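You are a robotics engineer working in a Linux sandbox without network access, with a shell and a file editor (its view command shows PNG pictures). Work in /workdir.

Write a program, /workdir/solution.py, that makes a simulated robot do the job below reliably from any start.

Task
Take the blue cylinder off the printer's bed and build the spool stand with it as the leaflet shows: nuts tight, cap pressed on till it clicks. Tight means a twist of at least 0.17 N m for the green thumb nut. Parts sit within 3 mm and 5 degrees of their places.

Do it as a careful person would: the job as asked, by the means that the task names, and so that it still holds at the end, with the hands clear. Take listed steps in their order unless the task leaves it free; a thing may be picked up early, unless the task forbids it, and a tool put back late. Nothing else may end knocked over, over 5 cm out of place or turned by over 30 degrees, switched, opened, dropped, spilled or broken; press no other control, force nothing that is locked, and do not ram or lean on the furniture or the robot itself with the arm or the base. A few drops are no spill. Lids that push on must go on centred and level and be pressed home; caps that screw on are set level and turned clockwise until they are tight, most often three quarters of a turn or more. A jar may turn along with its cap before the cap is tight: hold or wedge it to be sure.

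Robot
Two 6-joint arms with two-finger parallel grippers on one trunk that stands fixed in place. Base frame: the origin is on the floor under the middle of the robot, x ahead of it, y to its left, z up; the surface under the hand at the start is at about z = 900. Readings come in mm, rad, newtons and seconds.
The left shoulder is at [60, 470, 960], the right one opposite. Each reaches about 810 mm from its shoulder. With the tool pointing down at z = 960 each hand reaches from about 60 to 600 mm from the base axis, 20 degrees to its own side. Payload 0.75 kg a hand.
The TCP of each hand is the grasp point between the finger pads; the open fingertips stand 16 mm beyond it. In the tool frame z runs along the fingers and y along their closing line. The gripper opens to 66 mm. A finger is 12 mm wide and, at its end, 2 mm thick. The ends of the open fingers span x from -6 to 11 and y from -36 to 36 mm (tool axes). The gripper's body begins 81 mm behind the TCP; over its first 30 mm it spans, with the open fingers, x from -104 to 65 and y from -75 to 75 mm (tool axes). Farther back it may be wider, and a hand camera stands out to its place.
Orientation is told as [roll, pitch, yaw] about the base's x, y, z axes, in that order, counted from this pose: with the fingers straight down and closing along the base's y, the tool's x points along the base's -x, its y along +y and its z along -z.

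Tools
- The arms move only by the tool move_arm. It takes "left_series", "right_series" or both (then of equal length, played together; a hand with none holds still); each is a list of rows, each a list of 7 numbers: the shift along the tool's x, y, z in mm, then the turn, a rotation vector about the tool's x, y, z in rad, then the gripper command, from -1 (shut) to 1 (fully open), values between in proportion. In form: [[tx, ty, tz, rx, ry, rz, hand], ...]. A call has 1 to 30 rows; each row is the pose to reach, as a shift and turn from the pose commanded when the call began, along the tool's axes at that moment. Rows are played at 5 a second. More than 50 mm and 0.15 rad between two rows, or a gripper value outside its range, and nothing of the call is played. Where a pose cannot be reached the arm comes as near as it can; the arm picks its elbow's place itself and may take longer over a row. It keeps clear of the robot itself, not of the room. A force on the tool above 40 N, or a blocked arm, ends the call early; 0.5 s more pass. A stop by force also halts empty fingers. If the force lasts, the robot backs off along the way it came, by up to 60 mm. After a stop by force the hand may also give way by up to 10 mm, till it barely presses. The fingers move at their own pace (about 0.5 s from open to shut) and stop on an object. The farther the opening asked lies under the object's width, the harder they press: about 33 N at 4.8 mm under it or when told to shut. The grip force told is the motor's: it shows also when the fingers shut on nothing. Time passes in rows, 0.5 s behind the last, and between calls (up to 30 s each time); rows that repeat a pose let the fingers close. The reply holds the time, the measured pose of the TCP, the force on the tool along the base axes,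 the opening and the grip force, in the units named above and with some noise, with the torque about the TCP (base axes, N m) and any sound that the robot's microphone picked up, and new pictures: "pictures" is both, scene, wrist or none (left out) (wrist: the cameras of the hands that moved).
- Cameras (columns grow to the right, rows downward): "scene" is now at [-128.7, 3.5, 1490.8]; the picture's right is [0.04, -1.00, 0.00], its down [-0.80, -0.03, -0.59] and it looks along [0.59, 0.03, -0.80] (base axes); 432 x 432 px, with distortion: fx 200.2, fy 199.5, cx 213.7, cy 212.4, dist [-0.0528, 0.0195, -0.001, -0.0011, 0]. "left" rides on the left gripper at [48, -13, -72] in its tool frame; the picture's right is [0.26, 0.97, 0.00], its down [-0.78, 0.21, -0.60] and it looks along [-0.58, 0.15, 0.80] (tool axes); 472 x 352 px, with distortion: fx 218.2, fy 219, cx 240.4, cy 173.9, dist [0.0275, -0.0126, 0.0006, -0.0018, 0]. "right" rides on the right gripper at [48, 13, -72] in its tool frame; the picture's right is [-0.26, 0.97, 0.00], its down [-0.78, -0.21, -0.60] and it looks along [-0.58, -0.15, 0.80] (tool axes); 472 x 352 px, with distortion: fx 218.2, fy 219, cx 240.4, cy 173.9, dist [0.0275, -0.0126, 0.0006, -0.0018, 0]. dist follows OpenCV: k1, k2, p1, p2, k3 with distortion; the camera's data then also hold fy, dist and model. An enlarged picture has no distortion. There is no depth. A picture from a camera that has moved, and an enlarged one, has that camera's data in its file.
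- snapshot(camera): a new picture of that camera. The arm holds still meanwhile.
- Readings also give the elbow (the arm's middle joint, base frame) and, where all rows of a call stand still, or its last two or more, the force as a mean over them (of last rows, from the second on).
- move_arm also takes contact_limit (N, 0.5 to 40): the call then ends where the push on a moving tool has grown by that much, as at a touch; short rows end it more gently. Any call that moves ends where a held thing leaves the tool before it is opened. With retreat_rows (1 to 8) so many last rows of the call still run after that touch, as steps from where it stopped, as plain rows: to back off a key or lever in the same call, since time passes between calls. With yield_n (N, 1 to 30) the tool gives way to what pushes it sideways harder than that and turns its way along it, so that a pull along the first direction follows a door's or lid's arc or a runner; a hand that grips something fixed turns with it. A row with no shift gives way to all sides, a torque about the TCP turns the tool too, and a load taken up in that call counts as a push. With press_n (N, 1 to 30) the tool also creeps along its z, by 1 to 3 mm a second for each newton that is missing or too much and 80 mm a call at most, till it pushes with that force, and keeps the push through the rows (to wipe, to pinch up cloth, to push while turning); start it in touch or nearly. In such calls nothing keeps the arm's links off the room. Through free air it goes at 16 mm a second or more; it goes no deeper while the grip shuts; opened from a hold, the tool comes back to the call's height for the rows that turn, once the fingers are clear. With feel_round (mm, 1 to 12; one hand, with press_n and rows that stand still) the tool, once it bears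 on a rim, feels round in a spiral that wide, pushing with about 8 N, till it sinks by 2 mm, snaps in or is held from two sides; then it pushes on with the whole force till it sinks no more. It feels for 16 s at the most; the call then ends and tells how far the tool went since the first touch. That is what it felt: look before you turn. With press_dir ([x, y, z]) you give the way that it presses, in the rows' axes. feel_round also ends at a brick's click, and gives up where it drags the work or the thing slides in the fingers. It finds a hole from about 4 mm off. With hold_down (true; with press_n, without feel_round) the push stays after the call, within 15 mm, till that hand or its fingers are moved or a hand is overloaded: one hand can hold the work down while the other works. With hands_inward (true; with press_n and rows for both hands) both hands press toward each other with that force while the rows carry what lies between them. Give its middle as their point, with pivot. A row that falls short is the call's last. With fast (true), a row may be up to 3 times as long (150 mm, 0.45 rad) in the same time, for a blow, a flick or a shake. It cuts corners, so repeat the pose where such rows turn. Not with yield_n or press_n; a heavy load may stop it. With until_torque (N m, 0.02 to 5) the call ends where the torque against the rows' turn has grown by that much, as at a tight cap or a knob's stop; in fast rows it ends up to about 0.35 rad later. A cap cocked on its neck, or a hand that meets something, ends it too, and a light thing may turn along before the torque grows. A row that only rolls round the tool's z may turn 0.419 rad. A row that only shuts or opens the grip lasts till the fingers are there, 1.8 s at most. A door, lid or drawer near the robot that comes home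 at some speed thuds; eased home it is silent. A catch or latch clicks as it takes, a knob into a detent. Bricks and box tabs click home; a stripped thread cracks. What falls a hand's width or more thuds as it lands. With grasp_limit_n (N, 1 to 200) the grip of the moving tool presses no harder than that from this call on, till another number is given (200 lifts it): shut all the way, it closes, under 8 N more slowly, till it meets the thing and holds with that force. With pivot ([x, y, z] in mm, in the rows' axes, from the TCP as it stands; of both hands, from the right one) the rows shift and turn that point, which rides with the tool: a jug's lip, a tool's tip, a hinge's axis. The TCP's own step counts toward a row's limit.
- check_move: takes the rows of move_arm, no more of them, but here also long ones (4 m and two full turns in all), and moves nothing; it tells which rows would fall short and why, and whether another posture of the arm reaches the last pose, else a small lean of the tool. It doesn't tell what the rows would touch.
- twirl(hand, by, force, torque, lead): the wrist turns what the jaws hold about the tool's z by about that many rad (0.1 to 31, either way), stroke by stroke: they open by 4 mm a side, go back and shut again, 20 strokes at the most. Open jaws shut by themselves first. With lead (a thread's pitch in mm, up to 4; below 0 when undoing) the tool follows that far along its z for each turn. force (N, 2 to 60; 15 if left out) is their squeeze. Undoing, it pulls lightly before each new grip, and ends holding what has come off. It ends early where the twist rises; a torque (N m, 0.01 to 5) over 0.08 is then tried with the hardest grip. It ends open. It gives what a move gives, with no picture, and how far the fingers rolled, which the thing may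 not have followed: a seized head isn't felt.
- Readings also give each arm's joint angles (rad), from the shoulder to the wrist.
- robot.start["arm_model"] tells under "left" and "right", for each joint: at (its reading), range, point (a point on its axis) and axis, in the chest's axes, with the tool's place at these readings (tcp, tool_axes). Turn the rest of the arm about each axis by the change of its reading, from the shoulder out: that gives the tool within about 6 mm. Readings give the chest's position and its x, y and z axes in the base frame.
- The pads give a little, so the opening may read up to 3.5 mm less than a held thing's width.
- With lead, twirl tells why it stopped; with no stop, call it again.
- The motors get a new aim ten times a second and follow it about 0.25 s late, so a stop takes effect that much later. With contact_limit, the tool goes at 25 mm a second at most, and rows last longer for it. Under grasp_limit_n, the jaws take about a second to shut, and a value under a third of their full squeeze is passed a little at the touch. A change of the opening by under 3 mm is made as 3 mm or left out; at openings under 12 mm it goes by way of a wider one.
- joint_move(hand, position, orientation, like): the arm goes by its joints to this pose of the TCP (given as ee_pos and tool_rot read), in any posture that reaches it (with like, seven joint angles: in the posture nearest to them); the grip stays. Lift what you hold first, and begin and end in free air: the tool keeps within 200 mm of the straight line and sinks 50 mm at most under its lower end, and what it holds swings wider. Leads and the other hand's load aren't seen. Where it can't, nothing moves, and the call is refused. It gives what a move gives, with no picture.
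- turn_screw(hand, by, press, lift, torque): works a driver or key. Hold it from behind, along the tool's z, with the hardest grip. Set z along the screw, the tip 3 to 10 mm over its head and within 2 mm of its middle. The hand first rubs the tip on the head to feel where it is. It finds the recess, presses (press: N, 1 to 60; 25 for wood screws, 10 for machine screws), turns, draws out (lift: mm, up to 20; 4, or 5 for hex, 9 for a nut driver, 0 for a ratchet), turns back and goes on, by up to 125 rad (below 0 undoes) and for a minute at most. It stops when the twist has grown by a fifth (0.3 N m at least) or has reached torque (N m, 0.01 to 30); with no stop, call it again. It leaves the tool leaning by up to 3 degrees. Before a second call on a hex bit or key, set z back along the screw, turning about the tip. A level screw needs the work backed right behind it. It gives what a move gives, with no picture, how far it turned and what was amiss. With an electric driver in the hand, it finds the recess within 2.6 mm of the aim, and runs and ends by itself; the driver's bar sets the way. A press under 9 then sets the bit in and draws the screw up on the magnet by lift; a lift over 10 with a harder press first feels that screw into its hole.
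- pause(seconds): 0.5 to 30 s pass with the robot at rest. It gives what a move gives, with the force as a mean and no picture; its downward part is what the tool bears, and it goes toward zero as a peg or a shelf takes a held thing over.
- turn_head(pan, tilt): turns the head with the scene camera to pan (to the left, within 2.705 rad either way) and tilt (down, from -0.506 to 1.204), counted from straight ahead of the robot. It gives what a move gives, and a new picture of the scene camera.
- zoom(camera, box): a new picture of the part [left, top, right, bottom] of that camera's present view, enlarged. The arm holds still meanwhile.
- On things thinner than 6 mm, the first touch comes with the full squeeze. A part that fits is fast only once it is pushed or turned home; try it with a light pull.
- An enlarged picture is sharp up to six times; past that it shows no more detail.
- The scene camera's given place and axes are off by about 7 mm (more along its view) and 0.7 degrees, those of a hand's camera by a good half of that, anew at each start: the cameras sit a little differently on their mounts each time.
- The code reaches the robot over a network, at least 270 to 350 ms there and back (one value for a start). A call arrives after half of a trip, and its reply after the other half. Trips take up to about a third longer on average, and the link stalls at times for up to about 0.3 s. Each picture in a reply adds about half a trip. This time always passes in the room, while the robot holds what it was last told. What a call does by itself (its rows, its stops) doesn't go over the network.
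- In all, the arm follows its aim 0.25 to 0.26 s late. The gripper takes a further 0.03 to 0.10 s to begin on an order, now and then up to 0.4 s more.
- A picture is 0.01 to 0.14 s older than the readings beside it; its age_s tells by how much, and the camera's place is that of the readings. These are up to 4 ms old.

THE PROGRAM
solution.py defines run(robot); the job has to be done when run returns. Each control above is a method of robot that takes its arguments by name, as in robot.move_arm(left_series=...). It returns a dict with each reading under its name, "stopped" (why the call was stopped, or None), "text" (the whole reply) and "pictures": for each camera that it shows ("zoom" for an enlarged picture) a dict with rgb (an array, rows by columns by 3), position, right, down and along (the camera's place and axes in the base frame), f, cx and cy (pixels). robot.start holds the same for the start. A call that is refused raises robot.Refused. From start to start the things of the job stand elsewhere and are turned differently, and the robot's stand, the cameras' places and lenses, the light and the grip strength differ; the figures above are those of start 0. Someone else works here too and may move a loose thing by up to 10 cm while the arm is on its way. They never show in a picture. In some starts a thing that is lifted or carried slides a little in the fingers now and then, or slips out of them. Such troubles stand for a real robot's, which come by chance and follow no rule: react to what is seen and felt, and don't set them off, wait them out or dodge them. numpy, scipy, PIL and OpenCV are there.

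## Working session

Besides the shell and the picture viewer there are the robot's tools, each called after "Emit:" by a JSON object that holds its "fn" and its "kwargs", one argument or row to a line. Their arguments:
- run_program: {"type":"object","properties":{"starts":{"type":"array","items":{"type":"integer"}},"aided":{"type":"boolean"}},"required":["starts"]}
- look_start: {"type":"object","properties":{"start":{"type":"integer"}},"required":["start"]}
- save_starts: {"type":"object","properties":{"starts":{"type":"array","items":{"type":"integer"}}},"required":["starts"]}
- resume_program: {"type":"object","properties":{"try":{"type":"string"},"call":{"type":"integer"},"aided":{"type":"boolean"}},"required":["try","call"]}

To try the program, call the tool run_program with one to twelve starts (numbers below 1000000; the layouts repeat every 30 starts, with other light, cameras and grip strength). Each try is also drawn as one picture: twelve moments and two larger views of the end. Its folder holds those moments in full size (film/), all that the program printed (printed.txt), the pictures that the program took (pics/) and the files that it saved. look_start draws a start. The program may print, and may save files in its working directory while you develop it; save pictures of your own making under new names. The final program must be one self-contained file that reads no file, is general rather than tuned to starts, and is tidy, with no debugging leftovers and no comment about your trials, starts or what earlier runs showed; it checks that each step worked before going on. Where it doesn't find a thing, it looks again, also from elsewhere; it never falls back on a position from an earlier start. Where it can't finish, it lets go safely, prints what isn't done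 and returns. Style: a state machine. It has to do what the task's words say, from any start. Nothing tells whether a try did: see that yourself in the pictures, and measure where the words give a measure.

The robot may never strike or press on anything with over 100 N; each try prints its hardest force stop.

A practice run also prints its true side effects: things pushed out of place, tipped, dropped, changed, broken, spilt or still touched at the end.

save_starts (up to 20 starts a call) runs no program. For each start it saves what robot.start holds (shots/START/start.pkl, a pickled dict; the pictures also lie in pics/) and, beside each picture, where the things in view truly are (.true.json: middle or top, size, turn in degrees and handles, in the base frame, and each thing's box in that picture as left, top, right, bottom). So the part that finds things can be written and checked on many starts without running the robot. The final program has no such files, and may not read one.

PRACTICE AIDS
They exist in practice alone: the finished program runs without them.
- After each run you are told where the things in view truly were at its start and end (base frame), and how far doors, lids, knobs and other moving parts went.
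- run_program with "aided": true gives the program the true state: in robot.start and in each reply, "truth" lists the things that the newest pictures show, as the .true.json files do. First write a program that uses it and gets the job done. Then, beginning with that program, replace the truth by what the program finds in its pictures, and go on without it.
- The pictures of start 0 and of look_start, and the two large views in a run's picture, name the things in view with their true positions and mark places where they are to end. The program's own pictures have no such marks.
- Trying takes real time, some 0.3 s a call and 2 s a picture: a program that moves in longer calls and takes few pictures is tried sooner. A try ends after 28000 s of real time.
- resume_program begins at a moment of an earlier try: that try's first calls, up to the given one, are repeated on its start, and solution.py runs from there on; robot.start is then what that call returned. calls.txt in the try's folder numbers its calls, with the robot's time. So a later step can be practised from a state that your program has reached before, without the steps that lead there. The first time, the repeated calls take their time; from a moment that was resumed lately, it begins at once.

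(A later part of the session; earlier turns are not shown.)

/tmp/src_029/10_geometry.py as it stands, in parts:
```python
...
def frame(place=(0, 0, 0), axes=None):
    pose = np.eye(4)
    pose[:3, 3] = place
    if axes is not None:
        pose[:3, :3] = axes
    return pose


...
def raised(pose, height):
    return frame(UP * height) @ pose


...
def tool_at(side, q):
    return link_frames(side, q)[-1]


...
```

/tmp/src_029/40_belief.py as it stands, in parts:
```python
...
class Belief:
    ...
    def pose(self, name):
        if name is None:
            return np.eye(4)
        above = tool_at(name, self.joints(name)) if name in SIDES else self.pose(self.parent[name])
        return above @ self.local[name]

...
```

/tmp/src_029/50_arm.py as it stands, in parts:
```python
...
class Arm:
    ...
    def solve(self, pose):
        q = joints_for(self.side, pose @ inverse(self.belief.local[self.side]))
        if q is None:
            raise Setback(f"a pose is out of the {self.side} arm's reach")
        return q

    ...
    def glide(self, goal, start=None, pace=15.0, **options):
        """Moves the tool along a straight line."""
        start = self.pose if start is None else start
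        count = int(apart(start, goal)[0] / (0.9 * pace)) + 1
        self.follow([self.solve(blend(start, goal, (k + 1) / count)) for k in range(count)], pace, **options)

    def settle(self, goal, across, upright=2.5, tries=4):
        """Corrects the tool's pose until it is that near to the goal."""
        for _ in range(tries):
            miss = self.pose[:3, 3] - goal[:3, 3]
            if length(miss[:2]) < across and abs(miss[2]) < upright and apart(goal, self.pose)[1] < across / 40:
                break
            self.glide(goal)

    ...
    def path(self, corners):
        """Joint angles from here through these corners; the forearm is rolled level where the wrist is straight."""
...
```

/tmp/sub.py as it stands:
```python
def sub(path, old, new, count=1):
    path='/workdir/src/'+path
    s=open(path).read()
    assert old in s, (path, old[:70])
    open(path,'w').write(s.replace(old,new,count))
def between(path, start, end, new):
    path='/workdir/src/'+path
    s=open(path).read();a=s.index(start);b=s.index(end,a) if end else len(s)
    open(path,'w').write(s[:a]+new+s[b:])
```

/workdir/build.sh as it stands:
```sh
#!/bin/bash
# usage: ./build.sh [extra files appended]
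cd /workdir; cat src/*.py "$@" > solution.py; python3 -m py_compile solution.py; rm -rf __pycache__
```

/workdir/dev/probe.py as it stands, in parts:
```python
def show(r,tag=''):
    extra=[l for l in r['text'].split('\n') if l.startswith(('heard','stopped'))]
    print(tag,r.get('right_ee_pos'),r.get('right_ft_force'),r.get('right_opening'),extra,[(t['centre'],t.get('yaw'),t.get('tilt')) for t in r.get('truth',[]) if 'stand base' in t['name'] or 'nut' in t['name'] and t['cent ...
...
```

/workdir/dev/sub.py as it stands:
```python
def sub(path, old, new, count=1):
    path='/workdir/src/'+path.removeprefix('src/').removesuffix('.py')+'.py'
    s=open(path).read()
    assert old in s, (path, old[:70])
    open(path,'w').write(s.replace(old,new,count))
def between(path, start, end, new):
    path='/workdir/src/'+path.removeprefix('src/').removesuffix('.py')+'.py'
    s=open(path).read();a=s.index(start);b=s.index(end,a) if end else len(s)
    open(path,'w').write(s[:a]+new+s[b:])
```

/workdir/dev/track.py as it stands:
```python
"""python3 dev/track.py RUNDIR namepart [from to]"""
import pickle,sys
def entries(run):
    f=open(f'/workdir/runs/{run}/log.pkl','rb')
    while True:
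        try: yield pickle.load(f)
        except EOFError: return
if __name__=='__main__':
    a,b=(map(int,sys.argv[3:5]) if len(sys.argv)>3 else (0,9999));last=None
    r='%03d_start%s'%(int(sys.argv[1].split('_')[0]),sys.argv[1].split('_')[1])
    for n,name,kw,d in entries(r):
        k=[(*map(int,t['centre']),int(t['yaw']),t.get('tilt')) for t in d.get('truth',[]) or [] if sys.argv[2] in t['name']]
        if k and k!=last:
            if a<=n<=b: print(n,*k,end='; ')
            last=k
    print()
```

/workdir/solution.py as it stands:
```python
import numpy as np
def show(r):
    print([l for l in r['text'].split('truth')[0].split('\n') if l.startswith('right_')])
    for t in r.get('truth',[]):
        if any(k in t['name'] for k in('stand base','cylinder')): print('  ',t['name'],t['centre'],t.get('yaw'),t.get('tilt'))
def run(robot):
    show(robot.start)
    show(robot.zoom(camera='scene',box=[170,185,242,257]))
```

```bash
cd /workdir && ./build.sh; cd dev; cat > lowers.py <<'EOF'
import sys,glob,os,re,numpy as np
from track import entries
TN={'cylinder':'blue cylinder','clamp':'cone clamp','bearing':'platter bearing','platter':'spool platter','nut':'green thumb nut','cap':'end cap'}
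kind=sys.argv[1]
for r in sorted(sum((glob.glob(f'/workdir/runs/{a}_start*') for a in sys.argv[2:]),[])):
    L=open(r+'/trace.txt').read().split('\n');rep={n:d for n,name,kw,d in entries(os.path.basename(r)) if name=='move_arm'}
    for i,l in enumerate(L):
        if 'STATE fit' in l: cur=l
        if ' lowered ' in l and kind in cur:
            gos=[]
            for m in L[i-1::-1]:
                if ' see ' in m: break
                if ' go ' in m:
                    a=[np.array(x.split(),float) for x in re.findall(r'\[([^\]]*)\]',m)];gos.append((int(m.split()[0]),a))
            gos=gos[::-1];z0=max(a[0][2] for n,a in gos);k=next((j for j,(n,a) in enumerate(gos) if a[0][2]<z0-3),0)
            out=[]
            for n,a in gos[max(k-1,0):]:
                T=rep[n]['truth'];b=[t for t in T if 'stand base' in t['name']];p=[t for t in T if t['name']==TN[kind]]
                e=(np.array(p[0]['centre'])-b[0]['centre']).astype(int) if b and p else ''
                out.append(f"{e}t{p[0]['tilt'] if p else ''} m{a[1][2]:.0f} F{a[3][2]:.0f}")
            print(os.path.basename(r)[1:].replace('_start',':'),l.split()[3],' | '.join(out))
EOF
python3 lowers.py cylinder 024 025 027 029 | cut -c1-200
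```

```text
24:17 15.2 [ 2  0 59]t0 m-1 F2 | [ 1  0 56]t1 m7 F6 | [ 0  0 53]t0 m5 F-4 | [ 0  0 51]t0 m3 F-3
24:31 13.2 [-1 -1 62]t1 m0 F2 | [ 0 -1 52]t1 m1 F4
24:33 13.9 [-1  0 61]t0 m-1 F3 | [-1  0 51]t1 m2 F7
24:35 13.2 [-1  1 62]t0 m0 F-8 | [ 0  0 51]t0 m1 F5
24:37 13.7 [-1  0 60]t0 m-1 F1 | [-1  0 51]t0 m2 F5
24:38 15.9 [ 1  1 59]t0 m-1 F1 | [ 1  1 55]t0 m7 F6 | [ 0  1 51]t1 m4 F-4
24:39 13.0 [ 0  1 63]t0 m0 F-8 | [ 0  0 51]t0 m1 F5
24:40 16.5 [ 0  1 60]t0 m-1 F2 | [-1  1 54]t1 m4 F6
24:42 13.8 [-1  0 61]t0 m-1 F-6 | [-1  0 51]t1 m2 F6
24:43 14.1 [ 0  0 51]t1 m2 F5
24:44 15.2 [ 1 -1 60]t1 m-0 F2 | [ 0  0 51]t0 m3 F6
24:50 14.6 [-1  0 51]t1 m3 F5
25:17 15.4 [ 1  1 59]t0 m-1 F0 | [ 0  0 51]t1 m3 F6
25:33 16.0 [-1  0 62]t1 m0 F3 | [ 0  0 54]t1 m4 F7
25:36 14.7 [ 1  0 60]t1 m-1 F3 | [ 0 -1 51]t0 m3 F6
25:37 19.0 [-3 -3 62]t4 m1 F1 | [-3 -3 55]t3 m7 F7 | [-3 -2 55]t4 m7 F-3 | [-4 -3 56]t4 m8 F-2 | [-3 -3 55]t5 m7 F-4 | [-4 -3 56]t6 m0 F-5
25:37 14.4 [ 1  1 60]t0 m-1 F2 | [ 1  0 54]t1 m5 F6 | [ 1  0 51]t1 m2 F-4
25:41 15.1 [ 0 -1 60]t1 m0 F0 | [ 0  0 54]t1 m6 F6 | [ 0  0 51]t0 m3 F-5
25:42 13.6 [ 0  0 61]t0 m-1 F-4 | [-1  0 51]t1 m2 F5
25:50 14.1 [ 0 -1 59]t1 m-2 F3 | [ 0  0 51]t0 m2 F4
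25:51 14.0 [-1  1 61]t0 m-0 F0 | [-1  1 54]t1 m5 F6 | [ 0  1 51]t0 m2 F-6
25:54 14.4 [-2  0 51]t1 m2 F5
25:55 12.6 [ 0  0 64]t0 m1 F-8 | [ 0  1 51]t0 m1 F5
25:57 14.2 [-1  0 51]t0 m2 F5
25:72 12.6 [-2  0 62]t0 m-1 F2 | [-2 -1 51]t1 m1 F4
27:37 14.0 [-1 -1 59]t0 m-2 F2 | [ 0  0 51]t1 m2 F6
27:42 13.4 [-1  0 51]t0 m1 F4
27:45 14.1 [-1 -1 51]t1 m2 F5
27:46 16.0 [ 2  0 60]t0 m0 F5 | [ 4  0 56]t1 m8 F10 | [ 3  0 56]t1 m8 F0 | [ 1  0 51]t0 m4 F-1
27:47 14.8 [ 0 -1 59]t0 m-2 F1 | [ 0  0 51]t0 m3 F5
27:48 16.0 [ 1  0 59]t1 m-1 F3 | [ 0  0 51]t1 m4 F5
27:49 13.7 [ 0  0 61]t1 m-1 F-5 | [ 0  0 51]t0 m2 F3
27:50 14.7 [-1 -1 59]t0 m-2 F2 | [ 0  0 51]t1 m3 F5
27:52 15.8 [ 0  1 51]t1 m4 F6
27:53 13.4 [-1  0 51]t1 m1 F4
27:56 16.4 [ 0  0 54]t1 m4 F7
27:72 13.8 [-1  0 51]t1 m2 F5
29:10 13.8 [-1  0 51]t0 m2 F5
29:101 14.4 [ 0  0 60]t0 m-0 F1 | [ 0  0 51]t0 m2 F5
29:107 14.8 [ 0  0 60]t0 m-1 F1 | [ 0  0 54]t1 m6 F6 | [ 0  0 51]t0 m3 F-5
29:11 15.3 [ 2  1 59]t0 m-1 F1 | [ 2  0 56]t1 m7 F6 | [ 1  0 51]t0 m3 F-5
29:13 13.8 [ 0  0 59]t0 m-2 F-6 | [ 1  1 51]t0 m2 F4
29:14 15.8 [ 0  0 54]t1 m7 F8 | [ 0  0 51]t0 m4 F-4
29:2 14.6 [ 0  1 60]t0 m-0 F2 | [ 0  0 54]t1 m5 F7 | [ 0  0 51]t0 m3 F-4
29:25 13.0 [ 0  0 63]t0 m0 F1 | [-1  0 51]t0 m1 F6
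29:28 15.1 [ 0  1 59]t1 m-1 F2 | [ 0  1 55]t1 m6 F6 | [ 0  0 51]t1 m3 F-4
29:29 14.1 [ 0  1 58]t0 m-2 F1 | [ 0  0 51]t0 m2 F4
29:6 14.6 [ 0  1 51]t1 m3 F6
29:9 13.1 [-1  0 62]t0 m-1 F2 | [ 0  0 51]t1 m1 F4
```

```bash
cd /workdir && python3 - <<'EOF'
import sys
sys.path.insert(0,'dev')
from sub import sub
sub('70_job',"for radius in (0.8, 1.6, 2.6):","for radius in np.arange(0.8, 4.5 * step.play, 0.9):")
EOF
sed -n 75,260p runs/030_start114/calls.txt | awk '{printf "%s%s ", $1, substr($4,1,1)}'; cat > solution.py <<'EOF'
def run(robot):
    r=robot.snapshot(camera='scene')
    print(robot.start['right_opening'],robot.start['left_opening'],robot.start['right_gripper_force'],robot.start['left_gripper_force'])
EOF
```

```text
75m 76z 77z 78m 79m 80m 81m 82m 83m 84m 85m 86m 87m 88z 89z 90m 91z 92m 93z 94m 95m 96m 97z 98m 99z 100z 101m 102m 103z 104z 105m 106m 107m 108m 109m 110m 111m 112m 113z 114z 115m 116m 117m 118m 119z 120m 121m 122z 123m 124m 125m 126m 127m 128m 129m 130m 131m 132m 133m 134m 135z 136m 137m 138m 139m 140m 141m 142m 143m 144m 145m 146m 147m 148z 149m 150m 151m 152m 153m 154m 155m 156m 157m 158m 159m 160m 161m 162z 163m 164m 165m 166m 167z 168m 169m 170z 171m 172m 173z 174m 175m 176z 177m 178m 179z 180m 181m 182z 183m 184m 185z 186m 187m 188z 189m 190m 191z 192m 193m 194z 195m 196m 197m 198m 199j 200m 201j 202m 203z 204m 205z 206m 207m 208m 209z 210m 211z 212z 213m 214m 215z 216z 217m 218m 219m 220m 221z 222z 223m 224m 225m 226m 227z 228m 229m 230z 231m 232m 233m 234m 235m 236m 237m 238m 239m 240m 241m 242m 243z 244m 245m 246m 247m 248m 249m 250m 251m 252m 253m 254m 255m 256z 257m 258m 259m 260m 
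```

Emit:
{"fn": "resume_program", "kwargs": {
  "try": "030_start114",
  "call": 112,
  "aided": true
}}

```text
start 114: the program ran to its end; ended at 216 s after 1 calls; force stops 0; side effects: none; picture: runs/038_start114/film.png
truly, at the start (base frame, mm): spool stand base middle [480.0, 28.0, 931.0], turned -96.0 degrees; blue cylinder middle [823.0, -331.0, 1061.0], turned -84.0 degrees; cone clamp middle [522.0, -169.0, 925.0], turned 163.0 degrees; platter bearing middle [477.0, -303.0, 906.0], turned -2.0 degrees; spool platter middle [519.0, 227.0, 926.0], turned 93.0 degrees; green thumb nut middle [354.0, -89.0, 907.0], turned 6.0 degrees; green thumb nut middle [358.0, 110.0, 907.0], turned -70.0 degrees; end cap middle [418.0, 211.0, 910.0], turned -96.0 degrees; spool stand leaflet middle [450.0, 520.0, 1033.0], turned -90.0 degrees; open glue pot middle [620.0, -15.0, 909.0], turned -90.0 degrees; sanding block middle [655.0, 240.0, 915.0], turned -32.0 degrees; foam glue dabber middle [665.0, -75.0, 925.0]
truly, at the end (base frame, mm): spool stand base middle [479.0, 28.0, 931.0], turned -96.0 degrees; blue cylinder middle [479.0, 27.0, 982.0], turned -53.0 degrees; cone clamp middle [479.0, 27.0, 939.0], turned -96.0 degrees; platter bearing middle [477.0, -303.0, 906.0], turned -2.0 degrees; spool platter middle [519.0, 227.0, 926.0], turned 93.0 degrees; green thumb nut middle [473.0, -34.0, 959.0], turned 1.0 degrees; green thumb nut middle [358.0, 110.0, 907.0], turned -70.0 degrees; end cap middle [418.0, 211.0, 910.0], turned -96.0 degrees; open glue pot middle [620.0, -15.0, 909.0], turned -90.0 degrees; foam glue dabber middle [665.0, -75.0, 925.0]; sponge middle [685.0, 95.0, 916.0]; support scrap middle [751.0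, 6.0, 905.0], turned -20.0 degrees; sanding block middle [655.0, 240.0, 915.0], turned -32.0 degrees; laptop lid middle [834.0, 104.0, 1022.0], turned to 123.0 degrees (shut 0.0, open 135.0); cable chain middle [755.0, -263.0, 1229.0], slid to 0.0 (shut 0.0, open 52.0); print bed middle [797.0, -322.0, 984.0], slid to 150.0 (shut 0.0, open 150.0)
truly, parts that move: laptop lid turns from 0 (shut) to 135 (open) degrees: 123 at the start, 123 to 123 on the way, 123 at the end; cable chain slides from 0 (shut) to 52 (open) mm: 0 at the start, 0 to 0 on the way, 0 at the end; print bed slides from 0 (shut) to 150 (open) mm: 150 at the start, 150 to 150 on the way, 150 at the end; printer gantry slides from 0 (shut) to 162 (open) mm: 0 at the start, 0 to 0 on the way, 0 at the end; print head slides from 0 (shut) to 100 (open) mm: 0 at the start, 0 to 0 on the way, 0 at the end; printer print button slides from 0 (shut) to 2 (open) mm: -0 at the start, -0 to -0 on the way, -0 at the end; printer home button slides from 0 (shut) to 2 (open) mm: -0 at the start, -0 to -0 on the way, -0 at the end; printer unload button slides from 0 (shut) to 2 (open) mm: -0 at the start, -0 to -0 on the way, -0 at the end
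36.4 65.9 0.1 0.0
```

Emit:
{"fn": "resume_program", "kwargs": {
  "try": "030_start114",
  "call": 220,
  "aided": true
}}

```text
start 114: the program ran to its end; ended at 494 s after 1 calls; force stops 0; side effects: none; picture: runs/039_start114/film.png
truly, at the start (base frame, mm): spool stand base middle [480.0, 28.0, 931.0], turned -96.0 degrees; blue cylinder middle [823.0, -331.0, 1061.0], turned -84.0 degrees; cone clamp middle [522.0, -169.0, 925.0], turned 163.0 degrees; platter bearing middle [477.0, -303.0, 906.0], turned -2.0 degrees; spool platter middle [519.0, 227.0, 926.0], turned 93.0 degrees; green thumb nut middle [354.0, -89.0, 907.0], turned 6.0 degrees; green thumb nut middle [358.0, 110.0, 907.0], turned -70.0 degrees; end cap middle [418.0, 211.0, 910.0], turned -96.0 degrees; spool stand leaflet middle [450.0, 520.0, 1033.0], turned -90.0 degrees; open glue pot middle [620.0, -15.0, 909.0], turned -90.0 degrees; sanding block middle [655.0, 240.0, 915.0], turned -32.0 degrees; foam glue dabber middle [665.0, -75.0, 925.0]
truly, at the end (base frame, mm): spool stand base middle [477.0, 27.0, 931.0], turned -97.0 degrees; blue cylinder middle [477.0, 28.0, 982.0], turned -54.0 degrees; cone clamp middle [477.0, 28.0, 939.0], turned -97.0 degrees; platter bearing middle [477.0, -303.0, 906.0], turned -2.0 degrees; spool platter middle [519.0, 227.0, 926.0], turned 93.0 degrees; green thumb nut middle [469.0, -34.0, 953.0], turned -31.0 degrees; green thumb nut middle [485.0, 89.0, 959.0], turned -56.0 degrees; end cap middle [418.0, 211.0, 910.0], turned -96.0 degrees; open glue pot middle [620.0, -15.0, 909.0], turned -90.0 degrees; sponge middle [685.0, 95.0, 916.0]; sanding block middle [655.0, 240.0, 915.0], turned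 -32.0 degrees; foam glue dabber middle [665.0, -75.0, 925.0]; laptop lid middle [834.0, 104.0, 1022.0], turned to 123.0 degrees (shut 0.0, open 135.0); printed base plate middle [680.0, 400.0, 909.0], turned -86.0 degrees; support scrap middle [596.0, -679.0, 905.0], turned 30.0 degrees; spool stand leaflet middle [450.0, 520.0, 1033.0], turned -90.0 degrees
truly, parts that move: laptop lid turns from 0 (shut) to 135 (open) degrees: 123 at the start, 123 to 123 on the way, 123 at the end; cable chain slides from 0 (shut) to 52 (open) mm: 0 at the start, 0 to 0 on the way, 0 at the end; print bed slides from 0 (shut) to 150 (open) mm: 150 at the start, 150 to 150 on the way, 150 at the end; top bench drawer unit drawer slides from 0 (shut) to 445 (open) mm: 0 at the start, 0 to 0 on the way, 0 at the end
37.4 36.4 0.1 0.0
```

```bash
cd /workdir; python3 - <<'EOF'
s=open('dev/probe.py').read()
s=s[:s.index("def run(robot)")]+'''def run(robot):
    robot.start['pictures']={}
    rig=Rig(robot);arm=rig.arms['right'];p=arm.pose;arm.grip=0;arm.adrift=True
    arm.command=tool_at('right',arm.aim(arm.joints,0))
    last=None
    for k in range(60):
        arm.glide(raised(p,(35,10)[k%2]));r=rig.reply
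        t=[t for t in r['truth'] if 'nut' in t['name']]
        now=[(a['yaw'],a['tilt']) for a in t]
        if last is None or np.abs(np.subtract(now[0],last[0])).max()>1.5: print(k,r['time_s'],now,(t[0]['centre']-arm.pose[:3,3]).round(),r['right_opening'])
        last=now
    print(now)
'''
open('dev/probe2.py','w').write(s)
EOF
./build.sh dev/probe2.py
```

```text
(no output)
```

Emit:
{"fn": "resume_program", "kwargs": {
  "try": "030_start123",
  "call": 211,
  "aided": true
}}

```text
start 123: the program ran to its end; ended at 564 s after 60 calls; force stops 0; side effects: st nut0 is still touched; picture: runs/040_start123/film.png
truly, at the start (base frame, mm): spool stand base middle [416.0, -120.0, 931.0], turned 92.0 degrees; blue cylinder middle [779.0, -367.0, 1061.0], turned 32.0 degrees; cone clamp middle [536.0, -391.0, 925.0], turned -133.0 degrees; platter bearing middle [349.0, -271.0, 906.0], turned 103.0 degrees; spool platter middle [404.0, 118.0, 926.0], turned -88.0 degrees; green thumb nut middle [515.0, -226.0, 907.0], turned -45.0 degrees; green thumb nut middle [308.0, -103.0, 907.0], turned 66.0 degrees; end cap middle [501.0, 161.0, 910.0], turned 4.0 degrees; sanding block middle [605.0, 140.0, 915.0], turned -32.0 degrees; open glue pot middle [570.0, -115.0, 909.0], turned -90.0 degrees; foam glue dabber middle [615.0, -175.0, 925.0]; sponge middle [635.0, -5.0, 916.0]; spool stand leaflet middle [400.0, 420.0, 1033.0], turned -90.0 degrees; cable chain middle [705.0, -363.0, 1229.0], slid to 0.0 (shut 0.0, open 52.0)
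truly, at the end (base frame, mm): spool stand base middle [415.0, -120.0, 931.0], turned 92.0 degrees; blue cylinder middle [415.0, -120.0, 982.0], turned 75.0 degrees; cone clamp middle [415.0, -120.0, 939.0], turned -88.0 degrees; platter bearing middle [349.0, -271.0, 906.0], turned 103.0 degrees; spool platter middle [404.0, 118.0, 926.0], turned -88.0 degrees; green thumb nut middle [419.0, -177.0, 991.0], turned -16.0 degrees; green thumb nut middle [413.0, -58.0, 953.0], turned 45.0 degrees; end cap middle [501.0, 161.0, 910.0], turned 4.0 degrees; open glue pot middle [570.0, -115.0, 909.0], turned -90.0 degrees; foam glue dabber middle [615.0, -175.0, 925.0]; sponge middle [635.0, -5.0, 916.0]; sanding block middle [605.0, 140.0, 915.0], turned -32.0 degrees; cable chain middle [705.0, -363.0, 1229.0], slid to 0.0 (shut 0.0, open 52.0); print bed middle [747.0, -422.0, 984.0], slid to 150.0 (shut 0.0, open 150.0); laptop lid middle [784.0, 4.0, 1022.0], turned to 123.0 degrees (shut 0.0, open 135.0)
truly, parts that move: cable chain slides from 0 (shut) to 52 (open) mm: 0 at the start, 0 to 0 on the way, 0 at the end; print bed slides from 0 (shut) to 150 (open) mm: 150 at the start, 150 to 150 on the way, 150 at the end; laptop lid turns from 0 (shut) to 135 (open) degrees: 123 at the start, 123 to 123 on the way, 123 at the end
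0 461.9 [(-17.0, 3), (45.0, 0)] [  1.  -5. -18.] 23.9
[(-16.0, 2), (45.0, 0)]
```

```bash
cd /workdir && python3 - <<'EOF'
s=open('dev/probe.py').read()
s=s[:s.index("def run(robot)")]+'''def run(robot):
    robot.start['pictures']={}
    rig=Rig(robot);arm=rig.arms['right'];p=arm.pose;arm.grip=0;arm.adrift=True
    arm.command=tool_at('right',arm.aim(arm.joints,0))
    old=Arm.play;S={'last':None,'n':0}
    def play(self,*a,**k):
        try: old(self,*a,**k)
        finally:
            r=rig.reply;t=[t for t in r['truth'] if 'nut' in t['name'] or 'stand base' in t['name']];S['n']+=1
            now=np.array([a['yaw'] for a in t]+t[0]['centre']);line=f"{S['n']} {(arm.pose-p)[:3,3].round(1)} {np.round(r['right_ft_force'])} {now} {t[1]['centre']} t{t[1]['tilt']}"
            if S['last'] is None or len(now)!=len(S['last']) or abs(now-S['last']).max()>2.5: print(S.get('line'),'\\n ->',line)
            S['last']=now;S['line']=line
    Arm.play=play
    for k in range(2):
        arm.glide(raised(p,45));arm.glide(raised(p,20))
        way=np.clip((arm.solve(raised(p,20))-arm.solve(raised(p,32)))/.0008,-1,1)
        arm.command=tool_at('right',arm.aim(arm.joints,way))
    arm.adrift=False
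    rng=np.random.default_rng(SEED)
    try:
        for k in range(25):
            arm.settle(raised(p,-1),.6)
            a=rng.uniform(0,6.3);off=np.array([np.cos(a),np.sin(a),0])*RAD*rng.uniform(.5,1);g=frame(off+(-.4,-.4,0))@p
            arm.glide(raised(g,-DEEP),raised(g,-1.5),pace=5,push=0)
            arm.glide(raised(arm.pose,13),push=0)
    except Setback as e: show(rig.reply)
    print(S['line'])
'''
open('dev/probe2.py','w').write(s)
EOF
./build.sh dev/probe2.py;  echo "SEED=1;RAD=0.6;DEEP=13.0" >> solution.py
```

```text
(no output)
```

Emit:
{"fn": "resume_program", "kwargs": {
  "try": "030_start123",
  "call": 211,
  "aided": true
}}

```text
start 123: the program ran to its end; ended at 618 s after 96 calls; force stops 0; side effects: st nut0 is still touched; picture: runs/041_start123/film.png
truly, at the start (base frame, mm): spool stand base middle [416.0, -120.0, 931.0], turned 92.0 degrees; blue cylinder middle [779.0, -367.0, 1061.0], turned 32.0 degrees; cone clamp middle [536.0, -391.0, 925.0], turned -133.0 degrees; platter bearing middle [349.0, -271.0, 906.0], turned 103.0 degrees; spool platter middle [404.0, 118.0, 926.0], turned -88.0 degrees; green thumb nut middle [515.0, -226.0, 907.0], turned -45.0 degrees; green thumb nut middle [308.0, -103.0, 907.0], turned 66.0 degrees; end cap middle [501.0, 161.0, 910.0], turned 4.0 degrees; sanding block middle [605.0, 140.0, 915.0], turned -32.0 degrees; open glue pot middle [570.0, -115.0, 909.0], turned -90.0 degrees; foam glue dabber middle [615.0, -175.0, 925.0]; sponge middle [635.0, -5.0, 916.0]; spool stand leaflet middle [400.0, 420.0, 1033.0], turned -90.0 degrees; cable chain middle [705.0, -363.0, 1229.0], slid to 0.0 (shut 0.0, open 52.0)
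truly, at the end (base frame, mm): spool stand base middle [415.0, -120.0, 931.0], turned 92.0 degrees; blue cylinder middle [415.0, -120.0, 982.0], turned 75.0 degrees; cone clamp middle [415.0, -120.0, 939.0], turned -88.0 degrees; platter bearing middle [349.0, -271.0, 906.0], turned 103.0 degrees; spool platter middle [404.0, 118.0, 926.0], turned -88.0 degrees; green thumb nut middle [417.0, -181.0, 977.0], turned -17.0 degrees; green thumb nut middle [413.0, -58.0, 953.0], turned 45.0 degrees; end cap middle [501.0, 161.0, 910.0], turned 4.0 degrees; open glue pot middle [570.0, -115.0, 909.0], turned -90.0 degrees; foam glue dabber middle [615.0, -175.0, 925.0]; sponge middle [635.0, -5.0, 916.0]; support scrap middle [701.0, -94.0, 905.0], turned -20.0 degrees; sanding block middle [605.0, 140.0, 915.0], turned -32.0 degrees; print bed middle [747.0, -422.0, 984.0], slid to 150.0 (shut 0.0, open 150.0); laptop lid middle [784.0, 4.0, 1022.0], turned to 123.0 degrees (shut 0.0, open 135.0); cable chain middle [705.0, -363.0, 1229.0], slid to 0.0 (shut 0.0, open 52.0)
truly, parts that move: cable chain slides from 0 (shut) to 52 (open) mm: 0 at the start, 0 to 0 on the way, 0 at the end; print bed slides from 0 (shut) to 150 (open) mm: 150 at the start, 150 to 150 on the way, 150 at the end; laptop lid turns from 0 (shut) to 135 (open) degrees: 123 at the start, 123 to 123 on the way, 123 at the end
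None 
 -> 1 [ 2.3  3.4 39.1] [-1. -1. -6.] [  92.  -17.   45.  415. -120.  931.] [419.0, -178.0, 1016.0] t3
96 [-0.1  1.  -0.3] [-0. -1. -6.] [  92.  -17.   45.  415. -120.  931.] [417.0, -181.0, 977.0] t1
```

```bash
cd /workdir && ./build.sh; cd dev; cat > jumps.py <<'EOF'
import sys,glob,os,numpy as np
from track import entries
cnt=0
for r in sorted(sum((glob.glob(f'/workdir/runs/{a}_start*') for a in sys.argv[1:]),[])):
    r=os.path.basename(r);last=None;out=[]
    for n,name,kw,d in entries(r):
        if name=='state':
            state=kw['state'];kind=kw['steps'][kw['step']]['kind'];cnt+=state=='fit' and kind=='nut'
        if name!='move_arm' or not d.get('truth'): continue
        b=[t for t in d['truth'] if 'stand base' in t['name']]
        if not b: continue
        b=b[0];nuts=[t for t in d['truth'] if 'nut' in t['name'] and np.linalg.norm(np.subtract(t['centre'],b['centre']))<90 and t['centre'][2]>945]
        if last:
            lb,ln=last;db=np.linalg.norm(np.subtract(b['centre'],lb['centre']))
            if db>3.2 or abs(b['yaw']-lb['yaw'])>2.5: out.append(f"base{db:.0f}mm{b['yaw']-lb['yaw']:.0f}d@{kind}.{state}{n}")
            for t in nuts:
                for u in ln:
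                    if np.linalg.norm(np.subtract(t['centre'],u['centre']))<20:
                        dy=(t['yaw']-u['yaw']+180)%360-180
                        if abs(dy)>4.5 and state not in('spin','tighten') or 4.5<dy<120: out.append(f"nut{dy:.0f}d(z{u['centre'][2]:.0f}>{t['centre'][2]:.0f})@{kind}.{state}{n}")
        last=b,nuts
    if out: print(r[1:],*out)
print(cnt)
EOF
python3 jumps.py 019 022 024 025 027 029 | cut -c1-420
```

```text
24_start42 base4mm-2d@nut.tighten164 base4mm-3d@nut.tighten171 base5mm-3d@nut.tighten173 base4mm2d@nut.tighten364 base9mm5d@nut.tighten369 nut5d(z953>953)@nut.tighten369 nut5d(z953>953)@nut.tighten369
24_start50 base4mm-3d@nut.tighten306
29_start11 nut8d(z963>959)@nut.fit215
132
```

```bash
cd /workdir; diff -r src /tmp/src_029; cat src/65_scout.py; sed -n '/    def put/,/    def others_in/p' src/40_belief.py; grep -n "def " src/40_belief.py
```

```text
diff -r src/70_job.py /tmp/src_029/70_job.py
485c485
<             for radius in np.arange(0.8, 4.5 * step.play, 0.9):
---
>             for radius in (0.8, 1.6, 2.6):
# ---------------------------------------------------------------- finding things

@dataclass
class Area:
    """A region on a level, and the discs (x, y, z, radius) that pictures of it have to take in."""
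    region: tuple
    level: float
    tiles: tuple

    @property
    def quarters(self):
        return sorted(((x + i * radius / 2.5, y + j * radius / 2.5, z, radius * 0.62)
                       for x, y, z, radius in self.tiles for i in (-1, 1) for j in (-1, 1)), key=lambda tile: tile[1])


BENCH = Area(((200, -580), (700, 480)), TABLE_Z, ((430, 280, 920, 215), (430, -50, 900, 215), (430, -380, 900, 215)))
GANTRY = Area(((600, -600), (850, -50)), TABLE_Z, ((700, -350, 1280, 330),))
BED = Area(((620, -600), (920, -50)), TABLE_Z + BED_HEIGHT, ((750, -320, 1060, 250),))
CORNER = Area(((220, 150), (450, 650)), TABLE_Z, (BENCH.tiles[0], (330, 450, 980, 215)))
AREAS = {"leaflet": [CORNER], "printer": [GANTRY], "cylinder": [BED, BENCH]}
NUDGED = np.array([2, 2, 0.05, 0.001, 0.001, 0.03])
SHOVED = np.array([40, 40, 0.05, 0.001, 0.001, 0.15])


class Scout:
    """Finds things: first in wide pictures from the head, then in closer ones, then from the hands."""

    def __init__(self, rig):
        self.rig, self.belief = rig, rig.belief

    def tile(self, camera, tile):
        return self.rig.view(camera, circle(tile[3], 0, 8) + tile[:3])

    def clear_view(self):
        for arm in self.rig.arms.values():
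            arm.rest()

    def approach(self, arm, place, swerve, lean, distance):
        """Whether an arm could bring its open hand to face a place."""
        pose = Room(self.rig, arm.side).vantage(place, swerve, lean, distance)
        if pose is not None:
            arm.grip = FULL_OPENING
            arm.move(arm.solve(pose))
        return pose is not None

    def glance(self, names):
        """Looks for things that stand as they were laid out."""
        views = {}
        for name in names:
            area = AREAS.get(name, [BENCH])[0]
            views.update({tile: self.tile(SCENE, tile) for tile in area.tiles if tile not in views})
            self.belief.discover([views[tile] for tile in area.tiles], name, area.region, area.level)

    def ever_closer(self, areas):
        """Areas with views of them: the whole from the head, then the quarters, then those from either hand."""
        for area in areas:
            yield area, [self.tile(SCENE, tile) for tile in area.tiles]
        for area in areas:
            yield area, [self.tile(SCENE, tile) for tile in area.quarters]
        for sign, area, tile in ((sign, area, tile) for sign in (1, -1) for area in areas for tile in area.quarters):
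            arm, other = (self.rig.arms[side] for side in (SIDES if sign * tile[1] > 0 else SIDES[::-1]))
            other.rest()
            if self.approach(arm, tile[:3], 0, 0.5 if tile[2] < 1000 else 1.2, 200):
                yield area, [self.tile(arm.camera, tile)]

    def find(self, name):
        self.clear_view()
        return any(self.spot(name, views, area.region, area.level)
                   for area, views in self.ever_closer(AREAS.get(name, [BENCH])))

    def spot(self, name, views, region, level):
        """Looks for a thing in these views; a part may lie in any way, which a close look then has to confirm."""
        views, astray = list(filter(None, views)), kind_of(name) in GRIPS
        if not self.belief.discover(views, name, region, level, astray):
            return False
        middle = carry(self.belief.pose(name), shape_of(name).middle)[:2]
        return not astray or self.belief.discover(self.rig.views(sorted({view.camera for view in views}), [name], 25),
                                                  name, (middle - 45, middle + 45), level, astray)

    def find_nearby(self, name, cameras):
        """Looks for a thing that has been pushed away from where it stood."""
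        place = self.belief.place(name)
        views = list(filter(None, (self.tile(camera, (*place, 170)) for camera in cameras)))
        if name in self.belief.parent.values():
            self.belief.loosen(name, SHOVED)
            if not self.belief.see(views, "cylinder"):
                return False
            camera = self.belief.pose(views[0].camera)
            self.belief.put(name, None, best_heading(views[0], camera, shape_of(name), self.belief.pose(name)), RESTING)
            return self.belief.see(views, name)
        level = BED.level if in_printer(raised(frame(place), 10)) else BENCH.level
        return self.spot(name, views, (place[:2] - 125, place[:2] + 125), level)

    def bare_spots(self, radius):
        """Places on the bench with nothing within a radius, those first that both arms reach best."""
        view, to_camera = self.tile(SCENE, (400, 0, TABLE_Z, 290)), inverse(self.belief.pose(SCENE))
        spots = np.array([(x, y, TABLE_Z) for x in range(300, 521, 20) for y in range(-240, 241, 20)])
        disc = np.vstack([circle(ring, 0, int(ring)) for ring in np.arange(radius, 5, -9)])
        pixels = view.pixels(carry(to_camera, spots[:, None] + disc))
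        shades = sample(view.channels["grey"], pixels)
        spots = spots[(view.shows(pixels) & (abs(shades / np.median(shades) - 1) < 0.25)).all(1)]
        chosen = []
        for spot in sorted(spots, key=lambda spot: max(length(spot - SHOULDER[side]) for side in SIDES)):
            if all(length(spot - other) > 70 for other in chosen) \
                    and all(self.belief.distance(name, spot) > radius for name in self.belief.things()):
                chosen.append(spot)
        return chosen


    def put(self, name, parent, local, sigma):
        self.parent[name], self.local[name] = parent, local
        self.reset(name, sigma)

    def forget(self, name):
        self.parent.pop(name, None)
        self.local.pop(name, None)

    def things(self):
        return [name for name in self.local if kind_of(name) in SHAPES]

    def joints(self, side):
        return self.read[side] + self.zero[side]

    def arm_moved(self, side, reading):
        """Takes a new reading of the joints; what was known of the hand's wobble fades with the way."""
        keep = np.exp(-length(reading - self.read.get(side, reading)) / 0.5)
        self.read[side] = reading
        self.local[side] = blend(np.eye(4), self.local[side], keep)
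        self.spread[self.slot[side]] *= keep
        self.spread[:, self.slot[side]] *= keep
        self.loosen(side, WOBBLE * np.sqrt(1 - keep ** 2))

    def pose(self, name):
        if name is None:
            return np.eye(4)
        above = tool_at(name, self.joints(name)) if name in SIDES else self.pose(self.parent[name])
        return above @ self.local[name]

    def place(self, name):
        return self.pose(name)[:3, 3]

    def sensitivity(self, name):
        if name is None:
            return np.zeros((6, len(self.spread)))
        rows = self.sensitivity(self.parent[name])
        rows[:, self.slot[name]] = adjoint(self.pose(name))
        if name in SIDES:
            rows[:, self.slot[name + " joints"]] = joint_twists(name, self.joints(name))
        return rows

    def relative(self, name, other):
        """A pose in another's frame, and how its twist depends on the filter's errors."""
        pose = self.pose(name)
        slopes = adjoint(inverse(pose)) @ (self.sensitivity(name) - self.sensitivity(other))
        return inverse(self.pose(other)) @ pose, slopes

    def attach(self, name, parent):
        self.local[name], slopes = self.relative(name, parent)
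        self.parent[name] = parent
        change = np.eye(len(self.spread))
        change[self.slot[name]] = slopes
        self.spread = change @ self.spread @ change.T

    def correct(self, slopes, misses, noise, gate=np.inf):
        """The Kalman update; it is left out where the misses are beyond the gate."""
        weight = np.linalg.inv(slopes @ self.spread @ slopes.T + noise)
        if misses @ weight @ misses > gate:
            return False
        gain = self.spread @ slopes.T @ weight
        change = gain @ misses
        self.spread = self.spread - gain @ slopes @ self.spread
        self.spread = (self.spread + self.spread.T) / 2
        for name in self.local:
            self.local[name] = self.local[name] @ from_twist(change[self.slot[name]])
        for side in SIDES:
            self.zero[side] += change[self.slot[side + " joints"]]
        return True

    def others_in(self, view, name, place):
15:    def __init__(self):
25:    def reset(self, name, sigma):
32:    def loosen(self, name, sigma):
40:    def put(self, name, parent, local, sigma):
44:    def forget(self, name):
48:    def things(self):
51:    def joints(self, side):
54:    def arm_moved(self, side, reading):
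63:    def pose(self, name):
69:    def place(self, name):
72:    def sensitivity(self, name):
81:    def relative(self, name, other):
87:    def attach(self, name, parent):
94:    def correct(self, slopes, misses, noise, gate=np.inf):
109:    def others_in(self, view, name, place):
116:    def distance(self, name, points):
120:    def match(self, view, name):
125:    def accept(self, view, name, fit):
137:    def see(self, views, name, doubt=None, guesses=()):
156:    def pin(self, name, guide, seat, sigma):
162:    def taken(self, view, name, pose):
170:    def grounded(self, view, shape, pose, level):
177:    def range_doubt(self, view, name):
185:    def adopt(self, name, guesses, sigma):
203:    def discover(self, views, name, region, level=TABLE_Z, astray=False):
208:        def guesses(source, *options):
```

```bash
cd /workdir && ./build.sh && python3 dev/lint.py; awk 'length>120' solution.py | wc -l; diff solution.py /tmp/solution_030.py; tail -4 solution.py; cp solution.py /tmp/solution_042.py; rm -rf /tmp/src_042; cp -r src /tmp/src_042
```

```text
attr? self SIGHT_STEPS 487
0
1953c1953
<             for radius in np.arange(0.8, 4.5 * step.play, 0.9):
---
>             for radius in (0.8, 1.6, 2.6):


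def run(robot):
    Job(robot).run()
```

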